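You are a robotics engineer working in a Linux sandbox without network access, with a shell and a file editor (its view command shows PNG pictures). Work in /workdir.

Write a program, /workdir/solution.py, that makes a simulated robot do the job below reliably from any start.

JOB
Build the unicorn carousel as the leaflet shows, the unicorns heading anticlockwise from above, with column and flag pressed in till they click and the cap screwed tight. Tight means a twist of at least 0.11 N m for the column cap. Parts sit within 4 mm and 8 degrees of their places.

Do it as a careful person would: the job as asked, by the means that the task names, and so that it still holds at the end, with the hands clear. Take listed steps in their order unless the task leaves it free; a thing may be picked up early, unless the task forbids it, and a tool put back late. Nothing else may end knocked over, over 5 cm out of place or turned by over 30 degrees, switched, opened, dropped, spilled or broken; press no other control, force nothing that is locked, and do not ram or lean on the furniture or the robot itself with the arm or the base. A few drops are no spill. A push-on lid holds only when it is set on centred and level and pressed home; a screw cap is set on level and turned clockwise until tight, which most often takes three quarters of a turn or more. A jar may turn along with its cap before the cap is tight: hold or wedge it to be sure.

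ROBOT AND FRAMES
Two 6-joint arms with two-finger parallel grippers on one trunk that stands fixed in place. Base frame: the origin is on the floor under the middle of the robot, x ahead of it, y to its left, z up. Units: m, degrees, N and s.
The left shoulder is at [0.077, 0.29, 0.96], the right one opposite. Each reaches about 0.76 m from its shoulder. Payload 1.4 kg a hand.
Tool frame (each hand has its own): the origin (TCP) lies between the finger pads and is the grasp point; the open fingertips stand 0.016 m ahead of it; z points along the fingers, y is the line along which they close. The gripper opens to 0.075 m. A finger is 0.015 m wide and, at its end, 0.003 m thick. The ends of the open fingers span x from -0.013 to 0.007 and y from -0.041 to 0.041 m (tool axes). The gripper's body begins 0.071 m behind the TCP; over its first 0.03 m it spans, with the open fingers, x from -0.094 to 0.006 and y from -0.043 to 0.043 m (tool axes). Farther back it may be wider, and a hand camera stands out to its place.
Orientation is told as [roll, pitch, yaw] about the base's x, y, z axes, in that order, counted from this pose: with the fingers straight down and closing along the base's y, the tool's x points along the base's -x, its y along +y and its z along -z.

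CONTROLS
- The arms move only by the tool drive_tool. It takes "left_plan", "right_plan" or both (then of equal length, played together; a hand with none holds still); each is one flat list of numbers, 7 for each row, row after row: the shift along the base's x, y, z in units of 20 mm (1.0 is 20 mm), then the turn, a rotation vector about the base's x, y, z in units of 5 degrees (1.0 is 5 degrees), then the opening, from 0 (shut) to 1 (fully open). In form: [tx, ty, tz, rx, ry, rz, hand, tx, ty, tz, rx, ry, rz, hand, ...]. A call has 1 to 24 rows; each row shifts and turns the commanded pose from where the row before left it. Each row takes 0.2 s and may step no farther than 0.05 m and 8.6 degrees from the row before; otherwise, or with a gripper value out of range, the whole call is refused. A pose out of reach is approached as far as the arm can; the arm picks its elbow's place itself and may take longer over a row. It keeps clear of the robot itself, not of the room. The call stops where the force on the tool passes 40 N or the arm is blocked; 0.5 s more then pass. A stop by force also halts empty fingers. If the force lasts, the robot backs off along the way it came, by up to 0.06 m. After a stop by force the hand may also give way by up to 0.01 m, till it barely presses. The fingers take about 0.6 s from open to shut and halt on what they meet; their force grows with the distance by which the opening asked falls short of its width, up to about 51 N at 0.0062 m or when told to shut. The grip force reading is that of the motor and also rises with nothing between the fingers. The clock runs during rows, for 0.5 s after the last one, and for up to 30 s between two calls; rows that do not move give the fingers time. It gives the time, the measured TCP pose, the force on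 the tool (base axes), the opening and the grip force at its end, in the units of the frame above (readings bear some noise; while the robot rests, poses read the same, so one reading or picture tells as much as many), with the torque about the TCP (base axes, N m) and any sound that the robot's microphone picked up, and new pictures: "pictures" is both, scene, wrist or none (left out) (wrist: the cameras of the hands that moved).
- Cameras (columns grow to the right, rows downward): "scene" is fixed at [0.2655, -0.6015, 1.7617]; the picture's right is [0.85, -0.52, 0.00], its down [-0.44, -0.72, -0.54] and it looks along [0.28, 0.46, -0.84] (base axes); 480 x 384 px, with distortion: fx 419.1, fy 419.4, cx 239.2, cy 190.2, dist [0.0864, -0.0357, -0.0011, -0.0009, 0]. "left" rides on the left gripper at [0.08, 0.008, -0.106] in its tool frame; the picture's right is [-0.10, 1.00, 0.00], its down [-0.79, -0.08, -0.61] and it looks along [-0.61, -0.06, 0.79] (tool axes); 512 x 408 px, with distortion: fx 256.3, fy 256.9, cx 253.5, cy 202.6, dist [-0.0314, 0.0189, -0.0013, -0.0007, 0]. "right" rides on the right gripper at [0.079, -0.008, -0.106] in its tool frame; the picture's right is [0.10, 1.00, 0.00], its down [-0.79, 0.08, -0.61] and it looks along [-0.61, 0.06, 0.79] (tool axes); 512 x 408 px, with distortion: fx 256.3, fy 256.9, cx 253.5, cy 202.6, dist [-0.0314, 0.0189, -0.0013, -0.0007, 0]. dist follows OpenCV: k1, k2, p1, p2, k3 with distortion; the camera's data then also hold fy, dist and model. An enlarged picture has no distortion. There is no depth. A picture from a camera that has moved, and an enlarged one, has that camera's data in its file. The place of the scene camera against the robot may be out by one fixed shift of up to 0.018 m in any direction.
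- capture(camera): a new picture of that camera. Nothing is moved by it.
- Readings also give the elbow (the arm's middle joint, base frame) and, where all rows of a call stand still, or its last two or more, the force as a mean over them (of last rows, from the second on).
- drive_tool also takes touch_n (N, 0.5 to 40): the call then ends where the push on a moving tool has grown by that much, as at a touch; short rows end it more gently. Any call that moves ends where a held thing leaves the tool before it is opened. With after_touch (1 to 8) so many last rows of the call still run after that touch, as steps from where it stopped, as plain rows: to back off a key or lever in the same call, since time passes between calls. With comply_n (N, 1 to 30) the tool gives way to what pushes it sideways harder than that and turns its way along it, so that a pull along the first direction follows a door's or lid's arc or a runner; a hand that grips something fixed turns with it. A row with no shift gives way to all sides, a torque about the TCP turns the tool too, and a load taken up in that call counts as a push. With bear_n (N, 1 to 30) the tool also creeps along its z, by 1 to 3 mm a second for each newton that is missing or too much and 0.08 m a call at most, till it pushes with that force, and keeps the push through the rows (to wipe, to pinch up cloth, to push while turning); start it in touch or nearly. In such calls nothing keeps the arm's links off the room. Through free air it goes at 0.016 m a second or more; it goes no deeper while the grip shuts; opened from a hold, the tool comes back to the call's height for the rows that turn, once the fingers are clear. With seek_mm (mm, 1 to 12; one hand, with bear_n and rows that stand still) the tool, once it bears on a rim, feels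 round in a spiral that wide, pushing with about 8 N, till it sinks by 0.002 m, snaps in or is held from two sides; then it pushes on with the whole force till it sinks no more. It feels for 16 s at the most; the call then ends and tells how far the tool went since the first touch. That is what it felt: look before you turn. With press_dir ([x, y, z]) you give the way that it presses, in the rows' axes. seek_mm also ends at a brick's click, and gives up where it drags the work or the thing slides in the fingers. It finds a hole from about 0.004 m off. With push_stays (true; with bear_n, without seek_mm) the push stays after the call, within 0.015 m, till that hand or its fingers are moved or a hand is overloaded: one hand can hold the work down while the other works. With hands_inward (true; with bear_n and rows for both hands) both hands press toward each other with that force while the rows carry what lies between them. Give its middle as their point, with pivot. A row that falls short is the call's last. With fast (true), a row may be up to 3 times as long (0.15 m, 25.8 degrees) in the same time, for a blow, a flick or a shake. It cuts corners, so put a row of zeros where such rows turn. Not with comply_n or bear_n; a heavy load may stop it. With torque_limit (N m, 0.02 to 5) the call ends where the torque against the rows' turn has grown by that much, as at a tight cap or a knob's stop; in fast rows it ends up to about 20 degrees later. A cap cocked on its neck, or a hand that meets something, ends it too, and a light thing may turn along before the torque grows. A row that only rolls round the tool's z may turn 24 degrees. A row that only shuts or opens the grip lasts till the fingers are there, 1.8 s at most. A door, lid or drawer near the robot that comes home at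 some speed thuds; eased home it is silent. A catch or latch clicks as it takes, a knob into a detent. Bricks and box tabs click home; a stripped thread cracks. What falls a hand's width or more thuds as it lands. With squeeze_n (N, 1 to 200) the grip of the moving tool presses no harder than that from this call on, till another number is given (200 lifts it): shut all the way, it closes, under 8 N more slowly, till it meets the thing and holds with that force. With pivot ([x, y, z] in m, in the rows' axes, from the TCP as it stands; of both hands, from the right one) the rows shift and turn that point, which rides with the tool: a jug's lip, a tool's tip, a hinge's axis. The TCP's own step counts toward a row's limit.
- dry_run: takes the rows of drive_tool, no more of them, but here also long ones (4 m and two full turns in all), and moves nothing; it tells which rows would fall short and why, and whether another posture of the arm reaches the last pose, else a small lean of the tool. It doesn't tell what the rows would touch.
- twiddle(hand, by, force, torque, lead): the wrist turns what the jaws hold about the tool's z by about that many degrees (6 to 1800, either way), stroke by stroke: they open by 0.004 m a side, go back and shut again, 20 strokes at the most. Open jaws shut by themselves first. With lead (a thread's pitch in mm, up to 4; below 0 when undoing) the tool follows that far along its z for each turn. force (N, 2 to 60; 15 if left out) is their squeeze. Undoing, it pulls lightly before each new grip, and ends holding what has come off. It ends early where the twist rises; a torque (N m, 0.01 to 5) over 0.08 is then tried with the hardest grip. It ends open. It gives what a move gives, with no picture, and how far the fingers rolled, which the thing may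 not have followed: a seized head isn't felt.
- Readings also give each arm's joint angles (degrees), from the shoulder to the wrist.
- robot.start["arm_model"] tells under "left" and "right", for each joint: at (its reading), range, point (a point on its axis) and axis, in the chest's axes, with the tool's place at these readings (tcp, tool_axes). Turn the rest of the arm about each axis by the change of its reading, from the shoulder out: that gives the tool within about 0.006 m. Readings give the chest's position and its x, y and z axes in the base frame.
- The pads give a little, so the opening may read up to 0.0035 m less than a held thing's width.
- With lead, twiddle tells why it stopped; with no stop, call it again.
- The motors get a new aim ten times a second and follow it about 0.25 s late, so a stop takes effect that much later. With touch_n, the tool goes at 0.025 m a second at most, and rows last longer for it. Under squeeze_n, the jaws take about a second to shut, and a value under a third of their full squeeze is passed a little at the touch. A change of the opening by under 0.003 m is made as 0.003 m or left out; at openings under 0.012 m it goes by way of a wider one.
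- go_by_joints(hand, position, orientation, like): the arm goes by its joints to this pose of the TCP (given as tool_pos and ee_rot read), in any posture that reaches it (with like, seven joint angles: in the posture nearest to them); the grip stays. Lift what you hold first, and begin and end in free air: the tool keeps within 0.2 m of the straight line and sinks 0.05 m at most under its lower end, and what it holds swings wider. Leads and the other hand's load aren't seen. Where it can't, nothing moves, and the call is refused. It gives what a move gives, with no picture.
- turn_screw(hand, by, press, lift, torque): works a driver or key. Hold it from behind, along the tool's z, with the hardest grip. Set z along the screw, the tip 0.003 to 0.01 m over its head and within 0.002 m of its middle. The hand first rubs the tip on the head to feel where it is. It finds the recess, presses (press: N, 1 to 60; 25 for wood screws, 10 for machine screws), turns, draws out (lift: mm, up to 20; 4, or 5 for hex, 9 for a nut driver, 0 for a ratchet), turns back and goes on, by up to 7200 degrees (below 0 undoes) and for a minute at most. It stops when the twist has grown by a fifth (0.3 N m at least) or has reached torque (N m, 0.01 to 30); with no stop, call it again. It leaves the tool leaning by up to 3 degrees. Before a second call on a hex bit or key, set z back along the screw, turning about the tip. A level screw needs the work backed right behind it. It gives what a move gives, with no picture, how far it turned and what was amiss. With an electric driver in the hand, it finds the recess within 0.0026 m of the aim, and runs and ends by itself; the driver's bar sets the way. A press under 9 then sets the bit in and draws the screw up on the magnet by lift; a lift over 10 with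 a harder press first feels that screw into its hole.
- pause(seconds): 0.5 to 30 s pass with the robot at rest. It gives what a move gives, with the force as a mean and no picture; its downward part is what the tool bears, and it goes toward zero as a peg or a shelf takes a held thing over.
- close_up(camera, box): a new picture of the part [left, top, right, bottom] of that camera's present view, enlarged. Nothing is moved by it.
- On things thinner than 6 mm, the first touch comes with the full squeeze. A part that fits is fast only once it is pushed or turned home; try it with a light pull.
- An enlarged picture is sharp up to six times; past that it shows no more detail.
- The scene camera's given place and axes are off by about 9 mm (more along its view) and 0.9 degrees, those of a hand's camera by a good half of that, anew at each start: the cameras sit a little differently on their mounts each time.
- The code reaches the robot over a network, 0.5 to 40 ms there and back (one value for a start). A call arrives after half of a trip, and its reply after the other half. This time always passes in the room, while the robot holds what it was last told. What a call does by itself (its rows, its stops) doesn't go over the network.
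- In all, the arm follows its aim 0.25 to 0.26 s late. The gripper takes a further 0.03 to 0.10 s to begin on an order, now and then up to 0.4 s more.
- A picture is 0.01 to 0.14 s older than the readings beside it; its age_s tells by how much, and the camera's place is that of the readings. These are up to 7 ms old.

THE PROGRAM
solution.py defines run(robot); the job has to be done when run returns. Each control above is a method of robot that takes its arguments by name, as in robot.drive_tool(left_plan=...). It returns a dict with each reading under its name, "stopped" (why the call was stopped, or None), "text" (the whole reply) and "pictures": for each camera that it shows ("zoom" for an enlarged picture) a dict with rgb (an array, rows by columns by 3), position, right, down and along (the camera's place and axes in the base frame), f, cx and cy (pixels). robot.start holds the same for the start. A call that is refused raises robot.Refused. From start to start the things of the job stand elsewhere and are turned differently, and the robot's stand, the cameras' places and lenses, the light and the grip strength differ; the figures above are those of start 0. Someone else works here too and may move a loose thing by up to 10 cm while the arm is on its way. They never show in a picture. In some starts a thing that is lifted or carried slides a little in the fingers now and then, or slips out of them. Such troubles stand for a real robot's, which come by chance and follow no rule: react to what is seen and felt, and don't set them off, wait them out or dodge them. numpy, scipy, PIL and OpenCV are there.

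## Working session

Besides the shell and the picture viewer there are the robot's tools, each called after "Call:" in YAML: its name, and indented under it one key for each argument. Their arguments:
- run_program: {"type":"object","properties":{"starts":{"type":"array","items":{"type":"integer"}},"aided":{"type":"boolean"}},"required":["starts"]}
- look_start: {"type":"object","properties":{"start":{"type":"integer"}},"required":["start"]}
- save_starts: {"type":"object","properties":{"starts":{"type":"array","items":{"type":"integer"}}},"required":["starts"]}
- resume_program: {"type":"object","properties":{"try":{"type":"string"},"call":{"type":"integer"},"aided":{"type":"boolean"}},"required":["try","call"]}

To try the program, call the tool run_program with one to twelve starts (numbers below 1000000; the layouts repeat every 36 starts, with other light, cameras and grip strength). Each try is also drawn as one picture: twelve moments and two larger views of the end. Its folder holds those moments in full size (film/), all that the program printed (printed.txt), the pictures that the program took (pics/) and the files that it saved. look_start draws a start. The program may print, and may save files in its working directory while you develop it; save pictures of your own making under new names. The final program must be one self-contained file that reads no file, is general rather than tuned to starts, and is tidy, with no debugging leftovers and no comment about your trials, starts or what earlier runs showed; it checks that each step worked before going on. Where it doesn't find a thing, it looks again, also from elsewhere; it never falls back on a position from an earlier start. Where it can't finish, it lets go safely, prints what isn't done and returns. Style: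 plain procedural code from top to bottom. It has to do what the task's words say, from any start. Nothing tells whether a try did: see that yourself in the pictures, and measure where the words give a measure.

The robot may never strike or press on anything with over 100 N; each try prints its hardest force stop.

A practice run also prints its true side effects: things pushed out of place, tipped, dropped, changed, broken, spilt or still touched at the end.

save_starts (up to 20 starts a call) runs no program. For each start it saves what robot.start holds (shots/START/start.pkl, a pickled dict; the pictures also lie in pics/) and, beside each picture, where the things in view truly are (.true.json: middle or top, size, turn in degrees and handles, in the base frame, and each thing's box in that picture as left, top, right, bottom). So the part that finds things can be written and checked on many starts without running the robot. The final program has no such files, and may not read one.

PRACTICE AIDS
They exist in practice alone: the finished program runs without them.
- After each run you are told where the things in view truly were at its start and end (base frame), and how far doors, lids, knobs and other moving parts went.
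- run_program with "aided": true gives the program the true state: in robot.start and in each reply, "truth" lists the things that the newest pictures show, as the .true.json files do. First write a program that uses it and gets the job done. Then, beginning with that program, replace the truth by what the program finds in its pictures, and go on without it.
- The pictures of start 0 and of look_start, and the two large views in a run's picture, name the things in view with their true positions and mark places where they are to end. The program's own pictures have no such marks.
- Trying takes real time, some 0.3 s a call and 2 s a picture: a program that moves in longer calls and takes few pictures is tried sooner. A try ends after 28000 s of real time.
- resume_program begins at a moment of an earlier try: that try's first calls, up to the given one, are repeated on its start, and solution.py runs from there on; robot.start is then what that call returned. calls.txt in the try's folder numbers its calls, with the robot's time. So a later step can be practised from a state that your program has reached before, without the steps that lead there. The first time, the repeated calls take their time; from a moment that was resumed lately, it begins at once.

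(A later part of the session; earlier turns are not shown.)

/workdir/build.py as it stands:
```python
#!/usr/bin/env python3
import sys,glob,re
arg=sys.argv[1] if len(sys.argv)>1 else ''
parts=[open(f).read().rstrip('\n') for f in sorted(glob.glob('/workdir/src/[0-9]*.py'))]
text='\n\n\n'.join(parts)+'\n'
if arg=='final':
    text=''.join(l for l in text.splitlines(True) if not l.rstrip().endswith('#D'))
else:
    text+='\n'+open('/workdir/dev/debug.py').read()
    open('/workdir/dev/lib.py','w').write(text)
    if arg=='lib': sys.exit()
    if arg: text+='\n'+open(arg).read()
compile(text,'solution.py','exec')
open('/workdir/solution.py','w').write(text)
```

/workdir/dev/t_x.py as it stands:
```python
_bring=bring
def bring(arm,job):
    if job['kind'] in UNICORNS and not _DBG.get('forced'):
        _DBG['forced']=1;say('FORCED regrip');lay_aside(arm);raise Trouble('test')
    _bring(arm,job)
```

```bash
cd /workdir; cat src/80_handling.py
```

```text
# ------------------------------------------------------------------------------- handling parts

ROUGH = gauge_for(1.2, 2)


def approach(arm, tool, opening, squeeze):
    """Bring the open hand to a short way from a pose among things, and give that place."""
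    ready = way_out(arm, tool, opening, WORLD["things"])
    if ready is None:
        raise Trouble(f"no room for the {arm['side']} hand")
    set_jaws(arm, opening, squeeze_n=squeeze)
    travel(arm, solve_joints(arm["root"], ready))
    return ready


def draw_back(arm, obstacles):
    away = way_out(arm, tool_now(arm), arm["opening"], obstacles)
    glide(arm, shift(z=0.03) @ tool_now(arm) if away is None else away)


def grip(thing, plan):
    """Go to a part, check in a picture that it is still there, and grip it."""
    arm, before = plan["arm"], thing["pose"]
    park(other(arm))
    ready = approach(arm, before @ plan["hold"], plan["opening"], HOLDS[thing["kind"]][3])
    picture = snap(arm, middle_of(thing), thing["shape"]["radius"] + 0.02)
    share = refine(thing, [picture], [before], 5 * MM, (2.5, 3))
    colours = colour_share([picture], thing)
    lay_down(thing, [picture])
    say("take", thing["kind"], arm["side"], f"share {share:.2f} colours {colours:.2f}", md(difference(thing["pose"], before)))  #D
    if share < 0.45 or colours < 0.15 or share + colours < 0.8:
        thing.update(pose=before, sure=False)
        raise Trouble(f"the {thing['kind']} is not where it was")
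    tool = thing["pose"] @ plan["hold"]
    ready = shift(*(tool - before @ plan["hold"])[:3, 3]) @ ready
    if abs(carry(inv(ready), tool_now(arm)[:3, 3])[1]) > 1.5 * MM:
        glide(arm, ready)
    glide(arm, tool)
    settle(arm, tool, np.zeros(3), ROUGH, 2)
    set_jaws(arm, 0)
    if thing["kind"] in UNICORNS and arm["width"] < 11 * MM:
        say("  squashed", mm(arm["width"]))  #D
        set_jaws(arm, plan["opening"], squeeze_n=1)       # squashed foam would not go on its pole
        set_jaws(arm, 0)
    say("  width", mm(arm["width"]), WORLD["reply"][arm["side"] + "_gripper_force"], md(difference(tool_now(arm), tool)))  #D
    arm.update(held=thing, grip=inv(plan["hold"]), taken=(thing["pose"], plan["hold"]))
    check_grip(arm)
    return arm


def take(thing, plan):
    arm = grip(thing, plan)
    glide(arm, shift(z=LIFT) @ thing["pose"] @ plan["hold"])
    check_grip(arm)


def holds_well(arm):
    width = HOLDS[arm["held"]["kind"]][0]
    return 0.8 * width - 2.5 < arm["width"] / MM < width + 2


def check_grip(arm):
    if not holds_well(arm):
        raise Trouble(f"the hand is not holding the {arm['held']['kind']} properly")


def let_go(arm, thing):
    """Open the hand and draw it back from a thing."""
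    width = max(HOLDS[thing["kind"]][0] * MM, arm["width"])
    arm["held"], thing["squash"] = None, np.eye(4)
    openings = np.minimum(width + np.array([14, 10, 6]) * MM, JAW)
    free = gaps(moved_balls(tool_now(arm), hand_balls(openings)), all_but(thing))
    set_jaws(arm, openings[np.argmax(np.minimum(free, 2.5 * MM))])
    draw_back(arm, WORLD["things"])


def set_down(arm, target):
    """Lay the held part on the table."""
    thing, tool = arm["held"], target @ inv(arm["grip"])
    travel(arm, solve_joints(arm["root"], shift(z=LIFT) @ tool))
    check_grip(arm)
    glide(arm, shift(z=-2 * MM) @ tool, learn=False)
    thing["pose"] = target
    let_go(arm, thing)


def shove(thing):
    """Push or rake a part that cannot be gripped where it lies."""
    arm, start, end, sink = plan_shove(thing)
    park(other(arm))
    approach(arm, start, 0.0, 10)
    glide(arm, start)
    settle(arm, start, 14 * MM * UP, ROUGH, 2)
    follow(arm, line(arm, shift(z=-sink) @ start, end), 0.005, False)
    thing["pose"] = shift(*0.6 * (end - start)[:2, 3]) @ thing["pose"]
    draw_back(arm, all_but(thing))
    set_jaws(arm, 0.04)


def rearrange(thing, goal):
    """Set a part down in one of the goal's poses; if it cannot be taken, give it a push."""
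    plan = plan_transfer(thing, goal)
    if plan:
        take(thing, plan)
        set_down(plan["arm"], plan["target"])
    else:
        shove(thing)


def stand_up(unicorn):
    """Take a unicorn that lies on its side by its chest and tail, and set it on its feet."""
    kind, places = unicorn["kind"], free_places(unicorn, 4000)
    unicorn["kind"] = "fallen unicorn"
    try:
        plan = fetch(unicorn, anywhere(places[lean(places) < DEG]))
        set_down(plan["arm"], plan["target"])
    except Trouble:
        free_hands()
        raise
    finally:
        unicorn["kind"] = kind


def fetch(thing, goal):
    """Take a part so that it can go to its goal; if need be, lay it down better first."""
    for _ in range(5):
        plan = plan_transfer(thing, goal)
        if plan:
            take(thing, plan)
            return plan
        if thing["kind"] in UNICORNS and lean(thing["pose"]) > 45 * DEG:
            stand_up(thing)
        else:
            rearrange(thing, stopover(thing, goal))
        locate(thing)
    raise Trouble(f"the {thing['kind']} cannot be taken")


def carousel():
    """The base and all that has been put on it, each after its carrier."""
    return things_of("base") + WORLD["built"]


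def attach(thing, job):
    yaw = bearing((inv(job["carrier"]["pose"] @ job["seat"]) @ thing["pose"])[:3, 0])
    thing.update(carrier=job["carrier"], placed=True, sure=True, lean=np.eye(4),
                 seat=job["seat"] @ turn(Z, yaw * (job["kind"] != "pole")))
    WORLD["built"].append(thing)
    ride(carousel()[:-1])


def ride(fitted=()):
    """Put the models of the carousel's parts on their seats, except those that were just fitted."""
    for thing in carousel()[1:]:
        if not any(thing is one for one in fitted):
            thing["pose"] = thing["carrier"]["pose"] @ thing["seat"] @ thing["lean"]


def spin_model(angle):
    deck = things_of("deck")[0]
    deck.update(seat=deck["seat"] @ turn(Z, angle), pose=deck["pose"] @ turn(Z, angle))
    ride([deck])


def find_poles(pictures, span):
    """Find how far the deck has spun, up to span degrees, and how each pole leans in its hole.

    A pole is taken to stand as before unless the pictures clearly say otherwise.
    """
    deck = things_of("deck")[0]
    spins = np.arange(-span, span + 1)
    tilts = lattice(*[np.linspace(-5, 5, 17) * DEG] * 2)
    tilts = tilts[norm(tilts, axis=1) < 5.1 * DEG]
    leans = shift(z=6 * MM) @ turn(X, tilts[:, 0]) @ turn(Y, tilts[:, 1]) @ shift(z=-6 * MM)
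    totals, poles = -1.5 * np.minimum(abs(spins), 3), []
    for hole in np.array(HOLES) * MM:
        foot = deck["pose"] @ shift(*hole)
        moves = shift(*(carry(deck["pose"] @ turn(Z, spins * DEG), np.r_[hole, 0]) - foot[:3, 3]).T)
        standing_in = [pole for pole in riders(deck, "pole") if norm(pole["seat"][:2, 3] - hole) < MM]
        for picture in pictures if not standing_in else ():
            totals += rod_scores(picture, {"shape": SHAPES["hole"], "pose": foot}, moves)
        for pole in standing_in:
            options = np.r_[leans, pole["lean"][None]]
            motions = moves[:, None] @ deck["pose"] @ pole["seat"] @ options @ inv(pole["pose"])
            scores = sum(rod_scores(picture, one, motions) for picture in pictures
                         for one in [pole] + riders(pole, *STRAWS))
            change = norm(difference(options, pole["lean"])[:, 3:], axis=1) / DEG
            scores -= 2 * change + 2 * np.minimum(change, 1)
            totals += scores.max(1)
            poles.append((pole, options[scores.argmax(1)]))
    for pole, best in poles:
        pole["lean"] = best[totals.argmax()]
    if abs(spins[totals.argmax()]) > 1.5: say("  spin found", spins[totals.argmax()], np.round(np.sort(totals)[[-1, -2, -5, 0]]))  #D
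    spin_model(spins[totals.argmax()] * DEG)


def rod_scores(picture, thing, motions):
    """How much of a round thing's outline, filled with its colour, shows after each motion."""
    local, _, normals = (drawn if thing["shape"]["paint"] else projected)(picture, thing)
    maps, poses = edge_maps(picture), motions @ thing["pose"]

    def indices(points):
        spots = np.round(pixels(picture, carry(poses, points))).astype(int) + SLIDE
        x, y = np.moveaxis(spots.clip(0, np.array(maps.shape[:0:-1]) - 1), -1, 0)
        return y, x

    edges = maps[(directions(normals), *indices(local))]
    if not thing["shape"]["paint"]:
        return edges.sum(-1)
    colour = np.pad(coloured(picture, thing["shape"]["paint"][0][0], 0.1)
                    * uncovered(picture, picture["loads"], False), SLIDE)
    return np.sum((0.25 + edges) * colour[indices(local * UP)], -1)


def riders(carrier, *kinds):
    return [thing for thing in carousel()[1:] if thing["carrier"] is carrier and thing["kind"] in kinds]


def scene_for(thing, point):
    """The middle and radius of what has to be seen while a part's mouth is at a point."""
    base = carousel()[0]["pose"]
    if thing["kind"] == "canopy":
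        return carry(base, 0.11 * UP), 0.14
    if things_of("canopy")[0]["placed"]:
        return carry(base, 0.195 * UP), 0.075
    return point + 0.35 * (carry(base, 0.04 * UP) - point), 0.1


def watch(arm, thing, point, sweep):
    """Bring the other hand's camera to where it sees a point from another side than this one's.

    The canopy hides its place, so it is watched from low down, with all of the carousel.
    """
    watcher, (centre, radius) = other(arm), scene_for(thing, point)
    obstacles = WORLD["things"] + [one for joints in [*sweep, None] for one in arm_things(arm, joints)]
    around = np.vstack([carry(one["pose"], one["shape"]["corners"]) for one in carousel() + [thing]])
    around = RANDOM.choice(around[norm(around - centre, axis=1) < max(radius, 0.09)], 40)
    if thing["kind"] == "canopy":
        point, elevation, aims = centre, 0.2, [(0.09, (0.25, 0.45), (0, 30))] * 2
    else:
        elevation, aims = 0.5, [(size, (0.17, 0.38), (10, 65)) for size in (0.04, 0.07)]
    postures = np.vstack([viewpoints(watcher, point, *one, obstacles) for one in aims])
    blinds = [] if thing["kind"] == "canopy" else all_but(thing)
    heights = (0.002, -0.02, -0.05) if thing["kind"] in STRAWS + UNICORNS else (0.002,)
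    rings = point + np.vstack([circle(0.008, height, 8) for height in heights])
    mouth = sightlines(watcher, postures, rings, blinds)[0].mean(1)
    rest = sightlines(watcher, postures, around, [])[0].mean(1)
    ways = carry(tool_pose(watcher["root"], postures), watcher["mount"][:3, 3]) - point
    own = carry(tool_now(arm), arm["mount"][:3, 3]) - point
    across = abs(np.sin(bearing(ways) - bearing(own)))
    costs = (-3 * mouth - 4 * rest - 2.5 * across + 3 * norm(ways, axis=1)
             + 1.5 * abs(unit(ways)[:, 2] - elevation) + 0.1 * effort(watcher, postures))
    i = go_to_one(watcher, postures, costs)
    say("watch", f"seen {mouth[i]:.2f} {rest[i]:.2f} across {across[i]:.2f}", mm(ways[i]))  #D


def carousel_beliefs(parts, home, doubt):
    """That the base is within doubt mm of its home and that the other parts are on their seats."""
    return [near(parts[0], (doubt, doubt, 1.5), (0.3, 0.3, 0.1), home)] + [
        near(one, *LOOSENESS.get(one["kind"], (0.25, 0.5)), one["seat"] @ one["lean"], one["carrier"])
        for one in parts[1:]]


def find_axle(pictures):
    """Fit the parts on the carousel's axis and give them.

    The last picture finds them. Then the first one's camera is taken to be right, so that all
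    comes out in its arm's own frame. If no outlines fit, their colours have to be in place.
    """
    axle = [one for one in carousel() if one["kind"] in ANCHORS]
    base, camera, home = axle[0], pictures[-1]["pose"], axle[0]["home"]
    base["pose"] = home
    ride()
    best = (0.5, [one["pose"] for one in axle + pictures], home)
    for attempt, doubt in enumerate((8, 0, 12, 0, 16, 20, 24)):
        jitter = RANDOM.normal(0, attempt > 1, 6) * np.r_[[2 * MM] * 3, DEG, DEG, 0]
        base["pose"], pictures[-1]["pose"] = nudged(home, jitter), camera
        ride()
        fit(pictures[-1:], [(axle, doubt * MM)], carousel_beliefs(axle, home, max(doubt / 2 - 1, 3)))
        fit(pictures, [(axle, 5 * MM * (doubt > 0))], carousel_beliefs(axle, home, max(doubt / 4 - 1, 1))
            + [near(picture, 2, 0.4) for picture in pictures[1:]])
        say("  axle", f"{share_of(axle, 0):.2f} {share_of(axle, -1):.2f}", sum(one["points"] for one in axle), "base", md(difference(base["pose"], home)), "cam", md(difference(pictures[-1]["pose"], camera)), "deck", dg(difference(axle[1]["pose"], base["pose"])[3:5]) if axle[1:] else "")  #D
        if share_of(axle) > best[0]:
            shown = doubt > 12 or share_of(axle[:2], 0) > 0.5
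            best = (share_of(axle), [one["pose"] for one in axle + pictures],
                    shift(*base["pose"][:2, 3], TABLE) if shown else home)
        if best[0] > 0.7 - 0.03 * attempt:
            break
    for one, pose in zip(axle + pictures, best[1]):
        one["pose"] = pose
    base["home"] = best[2]
    ride(axle)
    if best[0] <= 0.5: say("  colours", *[f"{colour_share(pictures, one):.2f}" for one in axle])  #D
    if best[0] <= 0.5 and max(colour_share(pictures, one) for one in axle[:2]) < 0.6:
        raise Trouble("the carousel is not as it was")
    return axle


def look(arm, point, spread=(1, 1), span=9):
    """Fit the carousel and the held part, which may be off by spread, in both hands' pictures.

    The deck may have spun by span degrees.
    """
    thing = arm["held"]
    pictures = [snap(one, *scene_for(thing, point)) for one in (arm, other(arm))]
    looked(pictures, arm, thing, spread, span)  #D
    study(pictures, thing, spread, span)
    check_grip(arm)
    if share_of([thing]) < 0.5:
        find_in_hand(arm, pictures)
    arm["grip"] = inv(tool_now(arm)) @ thing["pose"]


def find_in_hand(arm, pictures):
    """Find the held part anew; it may have slid or swung between the pads."""
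    thing, pads = arm["held"], tool_now(arm) @ shift(z=8 * MM)
    before, old = thing["pose"], share_of([thing])
    guesses = [pads @ turn(Y, swing * DEG) @ inv(pads) @ before for swing in (0, -7, 7, -15, 15, -25, 25)]
    share = refine(thing, pictures, guesses, 0.012, (6, 6))
    say("in hand", f"{old:.2f} -> {share:.2f}", md(difference(thing["pose"], before)))  #D
    if share < max(old + 0.12, 0.5):
        thing["pose"] = before
        if old < 0.3:
            raise Trouble(f"the {thing['kind']} is not to be seen in the hand")


def study(pictures, thing, spread, span):
    cameras = [near(picture, 2, 0.4) for picture in pictures[1:]]
    group = find_axle(pictures)
    base, decks = group[0], group[1:2]
    poles = []
    if decks and not things_of("canopy")[0]["placed"]:
        find_poles(pictures, span)
        poles = riders(decks[0], "pole")
        straws = [one for pole in poles for one in riders(pole, *STRAWS)]
        group = group + poles + straws
    searches, beliefs = [(group, 0)], carousel_beliefs(group, base["home"], 1) + cameras
    if thing:
        was = thing["pose"]  #D
        searches.append(([thing], 2.5 * spread[0] * MM))
        beliefs.append(near(thing, *spread))
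    fit(pictures, searches, beliefs)
    for deck in decks:
        spin = bearing((inv(base["pose"] @ deck["seat"]) @ deck["pose"])[:3, 0])
        deck["seat"] = deck["seat"] @ turn(Z, spin)
    for pole in poles:
        axis = (inv(pole["carrier"]["pose"] @ pole["seat"]) @ pole["pose"])[:3, 2]
        pole["lean"] = standing(6 * MM * UP, axis, (1, 0, 0)) @ shift(z=-6 * MM)
    ride(group)
    if thing: say("look", thing["kind"], thing["match"], thing["points"], md(difference(thing["pose"], was)))  #D
    if poles: say("  poles", *[f"{share_of([p]):.2f}{dg(difference(p['lean'], np.eye(4))[3:5]).round(1)}" for p in poles])  #D


def target_for(job, thing, height):
    """Where a held part has to be at this height in its carrier's frame.

    Round parts keep their yaw. A leaning pole is met at its top and then stood upright.
    """
    carrier, way = job["carrier"], FITS[job["kind"]]
    place = job["seat"] @ shift(z=(height + way.mouth - way.seated) * MM)
    pose = carrier["pose"] @ inv(carrier["lean"]) @ place
    if height > way.meets - 10:
        pose[:3, 3] = (carrier["pose"] @ place)[:3, 3]
    yaw = 0.0 if "unicorn" in job["kind"] else bearing((inv(pose) @ thing["pose"])[:3, 0])
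    return pose @ turn(Z, yaw) @ shift(z=-way.mouth * MM)


def mouth_of(thing, pose=None):
    return carry(thing["pose"] if pose is None else pose, FITS[thing["kind"]].mouth * MM * UP)


def bring(arm, job):
    """Carry the held part to above its place, and the other hand to where it can watch."""
    thing, goal = arm["held"], goal_for(job)
    park(other(arm))
    options = ways_to_put(arm, job["kind"], inv(arm["grip"])[None], np.zeros(1), goal, all_but(thing))
    if not options:
        raise Trouble(f"the {job['kind']} cannot be put on with this grip")
    tool = goal["poses"][options[0][1]] @ inv(arm["grip"])
    sweep = upward(arm, tool[None], np.linspace(goal["rise"], 0, 3))[0]
    travel(arm, sweep[0])
    check_grip(arm)
    watch(arm, thing, mouth_of(thing, target_for(job, thing, FITS[job["kind"]].meets)), sweep)


def aim(arm, job, aside=(0, 0)):
    """Bring the held part's mouth to just above its carrier's, or to a place aside from that.

    Its last way down is to be made by the shoulder alone, whose arc is allowed for. Gives how far
    from the carrier's axis that arc will pass, as far as the pictures tell.
    """
    thing, way = arm["held"], FITS[job["kind"]]
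    for attempt in range(6):
        target, point = target_for(job, thing, way.meets - 1), mouth_of(thing, arm["grip"])
        joints = solve_joints(arm["root"], shift(*aside) @ target @ inv(arm["grip"]))
        if np.isnan(joints).any():
            raise Trouble(f"the place of the {job['kind']} is out of reach")
        frames = link_frames(arm["root"], joints)
        arc = jacobian(frames, carry(frames[6], point))[:3, 1]
        gauge = gauge_for((0.62, 0.62, 1.3), (1, 1, 3 if job["kind"] in UNICORNS else 20),
                          arc[:2] / arc[2])
        joints[1] += 3.5 * MM / arc[2]
        goal = tool_pose(arm["root"], joints)
        error = difference(goal @ shift(*point), tool_now(arm) @ shift(*point))
        say("aim", attempt, md(error))  #D
        if attempt == 5 or attempt and abs(gauge @ error).max() < 1.2 + 0.15 * attempt:
            return aside - error[:2] + error[2] * arc[:2] / arc[2]
        if norm(error[:3]) > 6 * MM:
            glide(arm, shift(z=2 * MM) @ goal)
        settle(arm, goal, point, gauge, 5)
        say("  settled", md(difference(goal @ shift(*point), tool_now(arm) @ shift(*point))))  #D
        look(arm, mouth_of(thing, target))


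def offset_of(job, thing, height):
    """Where a part's mouth is, in mm, from where it ought to be at a height."""
    target = target_for(job, thing, height)
    return (mouth_of(thing) - mouth_of(thing, target)) @ target[:3, :3] / MM


def is_engaged(job, thing):
    offset = offset_of(job, thing, FITS[job["kind"]].meets)
    return offset[2] < -2.6 and norm(offset[:2]) < 4.2


def engage(arm, job):
    """Get the held part started on its carrier. If it stops on the chamfer, it is steered in.

    After a miss, the next aim allows for how the part drifted on its way down.
    """
    thing, meets, drift = arm["held"], FITS[job["kind"]].meets, np.zeros(2)
    for _ in range(6):
        aimed = aim(arm, job, -drift)
        for depth in (4, 6, 7):
            (plunge if depth < 7 else lower)(arm, job, meets - depth)
            look(arm, mouth_of(thing), (1, 2))
            offset = offset_of(job, thing, meets)
            if depth < 7:
                landed = (mouth_of(thing) - mouth_of(thing, target_for(job, thing, meets - 1)))[:2]
            say("engage", offset, *(["aimed", radial(arm, aimed), "landed", radial(arm, landed)] if depth < 7 else []))  #D
            if is_engaged(job, thing):
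                return
            if norm(offset[:2]) > 2.2 or (depth > 4 and offset[2] > -0.8):
                break
        drift += 0.6 * (np.clip(landed - aimed, -1.5 * MM, 1.5 * MM) - drift)
        glide(arm, shift(z=(7 - offset[2]) * MM) @ tool_now(arm))
        look(arm, mouth_of(thing), (2, 3))
    raise Trouble(f"the {job['kind']} does not go on")


def height_of(job, thing):
    """How high a part is in its carrier's frame, in mm."""
    return carry(inv(job["carrier"]["pose"]), thing["pose"][:3, 3])[2] / MM


def plunge(arm, job, height):
    """Lower the held part to a height in its carrier's mouth with the shoulder alone."""
    thing, way = arm["held"], np.array([0, 1, 0, 0, 0, 0])
    for _ in range(3):
        joints, reach = posture(arm), norm((thing["pose"][:3, 3] - arm["root"][:3, 3])[:2])
        angle = (height_of(job, thing) - height) * MM / reach
        drive(arm, [np.where(way, command_for(arm, joints + way * angle * part, way), arm["command"])
                    for part in (0, 0.3, 0.55, 0.8, 1)])
        say("plunge", f"{height_of(job, arm['held']) - FITS[job['kind']].meets:.1f}", dg(posture(arm) - joints), arm["wrench"])  #D
        if height_of(job, thing) < FITS[job["kind"]].meets + 1.2:
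            return
        learn_lag(arm, way)


def lower(arm, job, height, force=0.0):
    """Slide the held part down to a height on its carrier, leaning on it with a force."""
    thing = arm["held"]
    target = target_for(job, thing, height)
    start, end = tool_now(arm), target @ inv(arm["grip"])
    step = difference(end, start)
    count = int(norm(step[:3]) / (5 * MM)) + 3
    path = solve_joints(arm["root"], np.array([nudged(start, step * part)
                                               for part in np.linspace(0, 1, count + 1)]))
    if leeway(path).min() < -3.5 * DEG:
        raise Trouble("the way down is out of reach")
    rows = [command_for(arm, joints, way) for joints, way in zip(path[1:], ways_along(path))]
    give = give_for(arm, path[-1], mouth_of(thing, arm["grip"]), -target[:3, 2])
    drive(arm, [row + give * min(0.3 * k, force, 1) for k, row in enumerate(rows)]
          + [rows[-1] + give * force])
    say("lower", force, f"{height_of(job, thing) - height:.1f}", md(difference(thing["pose"], target)), arm["wrench"])  #D


def thread(arm, job):
    """Draw a straw or a unicorn a little way down its pole, so that the pole stands upright.

    It is to slide the rest of the way by itself; pushed, it would bind and tip the deck.
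    """
    thing, height = arm["held"], FITS[job["kind"]].released
    lower(arm, job, height)
    for _ in range(3):
        look(arm, mouth_of(thing), (1, 2))
        offset = offset_of(job, thing, height)
        say("thread", offset)  #D
        if norm(offset[:2]) < 1.3:
            break
        settle(arm, target_for(job, thing, height + offset[2]) @ inv(arm["grip"]),
               mouth_of(thing, arm["grip"]), gauge_for((0.7, 0.7, 4), 1.5), 2)


def press(arm, point, force):
    """Press down with a point of the tool for a moment. A stop of the arm only ends that."""
    rest, give = arm["command"], give_for(arm, posture(arm), point, -force * UP)
    try:
        drive(arm, [rest + give * part for part in (0.2, 0.5, 0.8, 1, 1, 1, 1, 0.7, 0.4, 0.15, 0)])
    except Stopped:
        pass
    say("press", force, dg(give), WORLD["clicked"], arm["wrench"])  #D


def seat(arm, job):
    """Push the held part home; the column and the flag have to click."""
    thing, way, clicks = arm["held"], FITS[job["kind"]], job["kind"] in CLICKING
    for force in way.forces:
        lower(arm, job, way.released, 1.5 if clicks else force)
        if clicks and not WORLD["clicked"]:
            press(arm, mouth_of(thing, arm["grip"]), force - 1.5)
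        look(arm, mouth_of(thing), (2, 3))
        offset = offset_of(job, thing, way.released)
        say("seat", force, offset)  #D
        if WORLD["clicked"] if clicks else offset[2] < 2.5:
            return
    raise Trouble(f"the {job['kind']} does not go home")
```

```bash
cd /workdir; ./build.py dev/t_x.py; cat src/90_steps.py src/99_run.py; cat dev/debug.py
```

```text
# ------------------------------------------------------------------------------------ the steps

def job_for(kind, carrier, hole=(0, 0), yaw=0.0):
    return {"kind": kind, "carrier": carrier,
            "seat": shift(*np.r_[hole, FITS[kind].seated] * MM) @ turn(Z, yaw)}


def offer(kind):
    """A loose part of this kind and, for each arm, grasps of it with their costs.

    Grasps that it takes a stopover to get are among them, at a price.
    """
    loose = [thing for thing in things_of(kind) if not thing["placed"]]
    thing = min(loose, key=lambda thing: thing.get("failures", 0) + norm(middle_of(thing) - middle_of(carousel()[0])))
    holds, costs = [rows[:400] for rows in fitting_grasps(kind)]
    takes = [ways_to_take(arm, thing) for arm in WORLD["arms"]]
    return thing, [(arm, np.r_[own, holds], np.r_[own_costs, costs + 6])
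                   for arm, (own, _, own_costs) in zip(WORLD["arms"], takes)]


def choose(jobs):
    """The job that is best done next, the part for it and the spin that the deck is to get first."""
    if "pole" not in (jobs[0]["kind"], jobs[0]["carrier"]["kind"]):
        return jobs[0], things_of(jobs[0]["kind"])[0], 0
    offers = {kind: offer(kind) for kind in sorted({job["kind"] for job in jobs})}
    best = (np.inf, 0, jobs[0])
    for spin in sorted(np.arange(-170, 181, 17.0) * DEG, key=abs):
        price = 1.5 * (spin != 0) + abs(spin) / (150 * DEG)
        if price + 1 > best[0]:
            break
        spin_model(spin)
        for job in jobs:
            thing, ways = offers[job["kind"]]
            for arm, holds, costs in ways:
                for *_, cost in ways_to_put(arm, job["kind"], holds, costs, goal_for(job), all_but(thing), 1):
                    best = min(best, (cost + price, spin, job), key=lambda option: option[0])
        spin_model(-spin)
    say("choose", best[2]["kind"], f"{best[0]:.1f}", dg(best[1]))  #D
    return best[2], offers[best[2]["kind"]][0], best[1]


def put(job, thing):
    """Take a part, unless a hand has it already, set it on its carrier and let it go."""
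    arm = holder_of(thing) or fetch(thing, goal_for(job))["arm"]
    thing["on its way"] = True
    bring(arm, job)
    say(arm["side"], dg(posture(arm)))  #D
    has_poles = any(pole["placed"] for pole in things_of("pole"))
    look(arm, mouth_of(thing), (3, 3), 21 if has_poles else 45)
    if job["kind"] == "canopy":
        aim(arm, job)
    else:
        engage(arm, job)
        (thread if job["carrier"]["kind"] == "pole" else seat)(arm, job)
    let_go(arm, thing)
    return arm


def holder_of(thing):
    return next((arm for arm in WORLD["arms"] if arm["held"] is thing), None)


def find_on_carrier(job, thing, pictures):
    """Look for a part that was let go at its seat, then higher up; tells whether it is there."""
    way, scores = FITS[job["kind"]], []
    poses = [target_for(job, thing, height) for height in np.arange(way.seated, way.clear + 2, 2)]
    for thing["pose"] in poses:
        scores.append(colour_share(pictures, thing))
    for thing["pose"] in (poses[0], poses[np.argmax(scores)], poses[-1]):
        study(pictures, thing, (2, 4), 9)
        share, colours = share_of([thing]), colour_share(pictures, thing)
        say("ON", f"share {share:.2f} colours {colours:.2f} of {max(scores):.2f}", md(difference(thing["pose"], poses[0])))  #D
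        if share > 0.4 and colours > max(0.2, 0.6 * max(scores)) and share + colours > 0.85:
            thing["sure"] = True
            return True
    return False


def is_home(job, thing):
    """Whether a part that was found on its carrier sits as it should."""
    offset = offset_of(job, thing, FITS[job["kind"]].seated)
    spin = difference(thing["pose"], target_for(job, thing, FITS[job["kind"]].seated))[5]
    return (norm(offset[:2]) < 3.5 and abs(offset[2]) < 2.8 and abs(spin) < 5.5 * DEG
            and (job["kind"] not in CLICKING or WORLD["clicked"]))


def correct(job, thing):
    """Grip a part that is stuck on its carrier, or sits askew, and help it home."""
    way, height = FITS[job["kind"]], height_of(job, thing)
    plan = plan_transfer(thing, {"poses": target_for(job, thing, min(height, way.released))[None],
                                 "costs": np.zeros(1), "rise": 0.01})
    if plan is None:
        raise Trouble(f"the {job['kind']} is stuck out of reach")
    arm = grip(thing, plan)
    watch(arm, thing, mouth_of(thing), [])
    if height > way.meets - 2:
        glide(arm, shift(z=5 * MM) @ tool_now(arm))
        look(arm, mouth_of(thing), (3, 3))
        (aim if job["kind"] == "canopy" else engage)(arm, job)
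    if way.forces:
        seat(arm, job)
    elif job["kind"] != "canopy" or height < way.meets - 2:
        lower(arm, job, max(way.seated + 1, min(height - 10, way.released)))
    let_go(arm, thing)
    return arm


def view_carousel(thing=None):
    """Pictures from two sides of the carousel, which may have been moved, taken by a free hand.

    A thing that may be sitting on it is taken to hide what is behind, if its colours show.
    """
    base, centre = carousel()[0], carry(carousel()[0]["pose"], 0.08 * UP)
    arm = min(WORLD["arms"], key=lambda arm: bool(arm["held"]) + norm(arm["stand"][:3, 3] - centre))
    park(other(arm))
    points = carry(thing["pose"], thing["shape"]["corners"][::3]) if thing else centre + circle(0.06, 0, 8)
    postures = viewpoints(arm, centre, 0.13, (0.3, 0.48), (20, 50))
    pictures = [snap(arm, centre, 0.15) for _ in tour(arm, postures, points, all_but(thing), 2, 0.42)]
    if thing:
        thing["sure"] = colour_share(pictures, thing) > 0.5
    try:
        study(pictures, None, None, 45)
    except Trouble:
        home = base["home"]
        base["home"] = carousel_move(pictures) @ home
        try:
            study(pictures, None, None, 45)
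        except Trouble:
            base["pose"] = base["home"] = home
            ride()
            raise
    return pictures


def carousel_move(pictures):
    """The shift over the table that lays the carousel's widest part best on its colours."""
    mark = [one for one in carousel() if one["kind"] in ("base", "deck", "canopy")][-1]
    moves = shift(*lattice(*[np.arange(-0.12, 0.121, 0.004)] * 2).T)
    for one in carousel():
        one["sure"] = False
    scores = support(pictures, evidence(pictures, mark), mark["shape"], moves @ mark["pose"]).sum(1)
    for one in carousel():
        one["sure"] = True
    say("carousel moved", mm(moves[scores.argmax()][:3, 3]))  #D
    return moves[scores.argmax()]


def free_hands(job=None):
    """After a mishap, draw both hands back. A part that is still held well is lifted clear.

    One that is already on its carrier is let go instead: it might jam and lift that, too.
    """
    for arm in sorted(WORLD["arms"], key=lambda arm: -tool_now(arm)[2, 3]):
        thing = arm["held"]
        if thing and holds_well(arm) and job and not is_engaged(job, thing):
            near_by = norm(offset_of(job, thing, FITS[job["kind"]].seated)[:2]) < 25
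            rise = (FITS[job["kind"]].clear + 14 - height_of(job, thing)) * MM if near_by else 0
            glide(arm, shift(z=max(rise, 0.01)) @ tool_now(arm))
        elif thing:
            let_go(arm, thing)
        elif room(arm, posture(arm)[None])[0] < 0.02:
            set_jaws(arm, max(arm["opening"], arm["width"] + 0.012))
            draw_back(arm, WORLD["things"])


def lay_aside(arm):
    """Set the held part down in a free place, or else where it was taken from."""
    thing, (place, hold) = arm["held"], arm["taken"]
    places = free_places(thing)
    options = ways_to_put(arm, thing["kind"], inv(arm["grip"])[None], np.zeros(1),
                          anywhere(places), all_but(thing), 1)
    if options:
        place = places[options[0][1]]
    else:
        arm["grip"], place = inv(hold), shift(z=3 * MM) @ place
    park(other(arm))
    set_down(arm, place)
    thing["on its way"] = False


def recover(job, thing, regrip):
    """Find out where things are after a mishap; tells whether the part is on its carrier."""
    free_hands(job)
    if holder_of(thing) and regrip:
        lay_aside(holder_of(thing))
    if thing.get("on its way") and not holder_of(thing):
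        last = thing["pose"]
        thing.update(pose=target_for(job, thing, FITS[job["kind"]].seated), sure=False)
        if find_on_carrier(job, thing, view_carousel(thing)):
            return True
        thing["pose"] = shift(z=TABLE + 0.02 - carry(last, thing["shape"]["middle"])[2]) @ last
    else:
        view_carousel()
    if not holder_of(thing):
        thing["on its way"] = False
        locate(thing)
    return False


def install(jobs):
    """Put on a part for each of these jobs and check it; after a mishap, try again."""
    while jobs:
        job, thing, spin = choose(jobs)
        way = FITS[job["kind"]]
        say("PUT", job["kind"], f"real {_tm.time() - _DBG['t0']:.0f}")  #D
        on_carrier, mishap = False, None
        WORLD["clicked"] &= job["kind"] not in CLICKING
        for attempt in range(9):
            try:
                if mishap:
                    on_carrier, mishap = recover(job, thing, attempt % 3 != 1), None
                    if on_carrier and is_home(job, thing):
                        break
                    spin = 0 if on_carrier or holder_of(thing) else choose([job])[2]
                if spin:
                    spin_deck(spin)
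                arm = (correct if on_carrier else put)(job, thing)
                thing["pose"] = target_for(job, thing, way.seated)
                pictures = [snap(one, *scene_for(thing, middle_of(thing))) for one in (arm, other(arm))]
                if find_on_carrier(job, thing, pictures) and is_home(job, thing):
                    break
                raise Trouble(f"the {job['kind']} is not in its place")
            except Trouble as trouble:
                mishap = trouble
                say("MISHAP", trouble)  #D
        else:
            raise mishap
        attach(thing, job)
        jobs = [one for one in jobs if one is not job]
        if _DBG.get("save"): save_world(f"w{len(WORLD['built']):02d}")  #D


def make_room():
    """Move the parts that could not be taken beside the finished carousel farther off."""
    base = carousel()[0]["pose"]
    for thing in things_of(*STRAWS, "canopy", "cap", "crown", "flag"):
        finished = new_thing("carousel", base)
        cost = min(ways_to_take(arm, thing)[2].min(initial=np.inf) for arm in WORLD["arms"])
        WORLD["things"] = all_but(finished)
        say("room", thing["kind"], f"{cost:.1f}")  #D
        if cost > 4.5 and norm(middle_of(thing) - base[:3, 3]) < 0.25:
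            places = free_places(thing)
            places = places[norm(places[:, :2, 3] - base[:2, 3], axis=1) > 0.24]
            try:
                plan = fetch(thing, anywhere(places))
                set_down(plan["arm"], plan["target"])
            except Trouble as trouble:
                say("MISHAP", trouble)  #D
                free_hands()
            locate(thing)


def tighten():
    for attempt in range(4):
        try:
            if attempt:
                free_hands()
                view_carousel()
            return screw_cap()
        except Trouble as trouble:
            mishap = trouble
            say("MISHAP", trouble)  #D
    raise mishap


def stand_poles():
    deck = things_of("deck")[0]
    install([job_for("pole", deck, hole, 90 * DEG * (k + 1)) for k, hole in enumerate(HOLES)])


def thread_on_poles(*kinds):
    """One part on each pole, the kinds by turns, so that like ones stand opposite."""
    poles = sorted(things_of("pole"), key=lambda pole: bearing(pole["seat"][:3, 3]))
    install([job_for(kinds[k % 2], pole) for k, pole in enumerate(poles)])


def put_on(kind, carrier):
    install([job_for(kind, things_of(carrier)[0])])
STEPS = [("finding the parts", take_stock),
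         ("making room", make_room),
         ("the bearing disc", put_on, "disc", "base"),
         ("the deck", put_on, "deck", "base"),
         ("the column", put_on, "column", "deck"),
         ("the poles", stand_poles),
         ("the straws", thread_on_poles, *STRAWS),
         ("the unicorns", thread_on_poles, *UNICORNS),
         ("the canopy", put_on, "canopy", "column"),
         ("the cap", put_on, "cap", "column"),
         ("screwing the cap tight", tighten),
         ("the crown", put_on, "crown", "column"),
         ("the flag", put_on, "flag", "cap")]


def leave():
    """Lay down what is still held and draw the arms back."""
    for arm in WORLD["arms"]:
        try:
            if arm["held"] and holds_well(arm):
                lay_aside(arm)
            free_hands()
            park(arm)
        except Trouble as trouble:
            print(f"The {arm['side']} arm stays where it is: {trouble}.")


def run(robot):
    WORLD.update(robot=robot, arms=[new_arm("left", 1, robot.start), new_arm("right", -1, robot.start)])
    take_readings(robot.start)
    first = resumed(robot)  #D
    for number, (_, step, *arguments) in enumerate(STEPS):
        if number < first: continue  #D
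        try:
            step(*arguments)
            if _DBG.get("save"): save_world(f"s{number + 1:02d}")  #D
        except (Trouble, robot.Refused) as trouble:
            print(f"Stopped, because {trouble}. Not done:", ", ".join(name for name, *_ in STEPS[number:]))
            break
    else:
        print("The carousel is built.")
    leave()
    if _DBG.get("save"): save_world("end")  #D
import pickle as _pk, time as _tm, os as _os
np.set_printoptions(precision=2,suppress=True,linewidth=170)
_DBG={'calls':0,'pics':[],'t0':_tm.time()}
def say(*a):
    with open('log.txt','a') as f: print(f"[{_DBG['calls']}|{WORLD.get('reply',{}).get('clock',0):.0f}]",*a,file=f)
def trace(arm,plan,reply):
    _DBG['calls']+=1
    if [l for l in reply['text'].splitlines() if not l.startswith(('left_','right_','chest','clock','stops so')) and 'allow a turn' not in l]: say('EVENT',arm['side'],[l for l in reply['text'].splitlines() if not l.startswith(('left_','right_','chest','clock','stops so')) and 'allow a turn' not in l])
def mm(v): return np.round(np.asarray(v)*1e3,1)
def dg(v): return np.round(np.asarray(v)/DEG,2)
def md(v): return f'{mm(v[:3])}{dg(v[3:])}'
def radial(arm,v):
    u=unit((arm['held']['pose'][:3,3]-arm['root'][:3,3])[:2]);return mm([v@u,v@[-u[1],u[0]]])
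def keep(name,obj): _pk.dump(obj,open(name+'.pkl','wb'))
def load(path): return _pk.load(open(path,'rb'))
def slim(p): return {**{k:p[k] for k in ('rgb','f','centre','hands')},'pose':p['pose'].copy(),'side':p['arm']['side'] if 'arm' in p else p['side'],'n':p.get('n',-1),'scale':p.get('scale',p['f']/.4),'loads':[dict(kind=l['kind'],pose=l['pose'].copy()) for l in p.get('loads',[])]}
def fat(p):
    p=dict(p);p['smooth']=cv2.GaussianBlur(p['rgb'].astype(np.float32),(0,0),.8);p['pose']=p['pose'].copy();p.setdefault('scale',p['f']/.4);p['loads']=[dict(l,shape=SHAPES[l['kind']]) for l in p.get('loads',[])]
    for a in WORLD['arms']:
        if a['side']==p['side']: p['arm']=a
    return p
def snapped(p,told):
    _DBG['calls']+=1;p['n']=_DBG['calls'];a=p['arm']
    p['drift']=difference(standing(told['position'],told['along'],told['right']),tool_pose(a['stand'],a['read'])@a['given mount'])
    if _DBG.get('keep'): _DBG['pics'].append(dict(slim(p),tag=_DBG.get('tag')))
def overlay(p,things,z=1.5,text=''):
    im=cv2.resize(p['rgb'],None,fx=z,fy=z,interpolation=cv2.INTER_CUBIC)
    for k,t in enumerate(things):
        for x in drawn(p,t)[1]: cv2.circle(im,tuple(np.round(((x+.5)*z-.5)*16).astype(int).tolist()),13,[(255,255,0),(0,255,0),(0,255,255),(255,0,0)][k%4],-1,cv2.LINE_AA,4)
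    im=np.ascontiguousarray(im[::-1,::-1]);cv2.putText(im,text,(4,16),0,.5,(255,255,0),1,cv2.LINE_AA)
    return im
def fitted(pictures,ts,cues):
    _DBG['cues']=cues
    if _DBG.get('draw'):
        _os.makedirs('fit',exist_ok=True)
        for i,p in enumerate(pictures):
            cv2.imwrite(f"fit/{p.get('n',0):04d}.jpg",overlay(p,ts,1,f"{p.get('n')} "+' '.join(f"{t['kind'][:3]}{t['match'][i]*100:.0f}" for t in ts))[:,:,::-1])
def grid(ims,cols=3,scale=1,out='/tmp/a.png'):
    ims=[cv2.resize(np.ascontiguousarray(i),None,fx=scale,fy=scale,interpolation=cv2.INTER_CUBIC if scale>1 else cv2.INTER_AREA) for i in ims]
    h=max(i.shape[0] for i in ims);w=max(i.shape[1] for i in ims);M=np.zeros(((len(ims)+cols-1)//cols*h,cols*w,3),np.uint8)
    for k,i in enumerate(ims): M[k//cols*h:k//cols*h+i.shape[0],k%cols*w:k%cols*w+i.shape[1]]=i
    cv2.imwrite(out,M[:,:,::-1])
def begin(robot):
    WORLD['robot']=robot;WORLD['arms']=[new_arm('left',1,robot.start),new_arm('right',-1,robot.start)];take_readings(robot.start)
def save_world(name):
    shapes=bare();keep(name,dict(arms=WORLD['arms'],things=WORLD['things'],extra={k:v for k,v in WORLD.items() if k not in ('robot','arms','things','reply','tiles','calibration')}));say('saved',name)
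    for t,s in zip(WORLD['things'],shapes): t['shape']=s
def load_world(path,robot=None):
    D=load(path);WORLD.update(D['extra']);WORLD['arms']=D['arms'];WORLD['things']=D['things']
    if things_of('room'):
        things_of('room')[0]['kind']='stand';new_thing('walls',shift(*things_of('base')[0]['pose'][:2,3],TABLE))
    for t in D['things']: t['shape']=SHAPES[t['kind']];t.setdefault('lean',np.eye(4));t.setdefault('squash',np.eye(4))
    things_of('base')[0].setdefault('home',shift(*things_of('base')[0]['pose'][:2,3],TABLE))
    if 'middle' not in D['extra']: WORLD['middle']=things_of('base')[0]['pose'][:2,3];WORLD['clicked']=any(t['placed'] for t in things_of('column'))
    if robot: WORLD['robot']=robot;take_readings(robot.start)
    return D
def bare():
    shapes=[t.pop('shape') for t in WORLD['things']]
    return shapes
def looked(pictures,arm,thing,spread,span):
    if not _DBG.get('looks'): return
    _os.makedirs('looks',exist_ok=True);shapes=bare()
    P=[dict(slim(p),rgb=cv2.imencode('.jpg',p['rgb'],[cv2.IMWRITE_JPEG_QUALITY,97])[1]) for p in pictures]
    keep(f"looks/{_DBG['calls']:04d}",dict(arms=WORLD['arms'],things=WORLD['things'],extra=dict(built=WORLD.get('built',[])),args=(P,arm,thing,spread,span)))
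    for t,s in zip(WORLD['things'],shapes): t['shape']=s
def load_look(path):
    P,arm,thing,spread,span=load_world(path)['args']
    return [fat(dict(p,rgb=cv2.imdecode(p['rgb'],1))) for p in P],arm,thing,spread,span
def tell(tag,arm=None,names=('roof flag','column cap','striped column','carousel deck','carousel base')):
    T=WORLD['robot'].capture(camera='scene');_DBG['calls']+=1;L=T.get('truth')
    if L is None: return
    L=L['things'] if isinstance(L,dict) else L
    d={t['name']:t for t in L}
    say(tag,*[f"{n[-4:]} {np.round(np.array(d[n]['centre'])*1000).astype(int)} {d[n]['yaw']} t{d[n].get('tilt')}" for n in names if n in d])
def resumed(robot):
    if 'from' not in _DBG: return 0
    load_world('/workdir/runs/'+_DBG['from'][0]+'.pkl',robot);_DBG.get('fix',lambda:0)()
    return _DBG['from'][1]
_DBG['looks']=1;_DBG['save']=1;_DBG['draw']=1

_new_arm=new_arm
def new_arm(side,sign,start):
    if 'from' not in _DBG: return _new_arm(side,sign,start)
    return dict([a for a in load('/workdir/runs/'+_DBG['from'][0]+'.pkl')['arms'] if a['side']==side][0],held=None)
```

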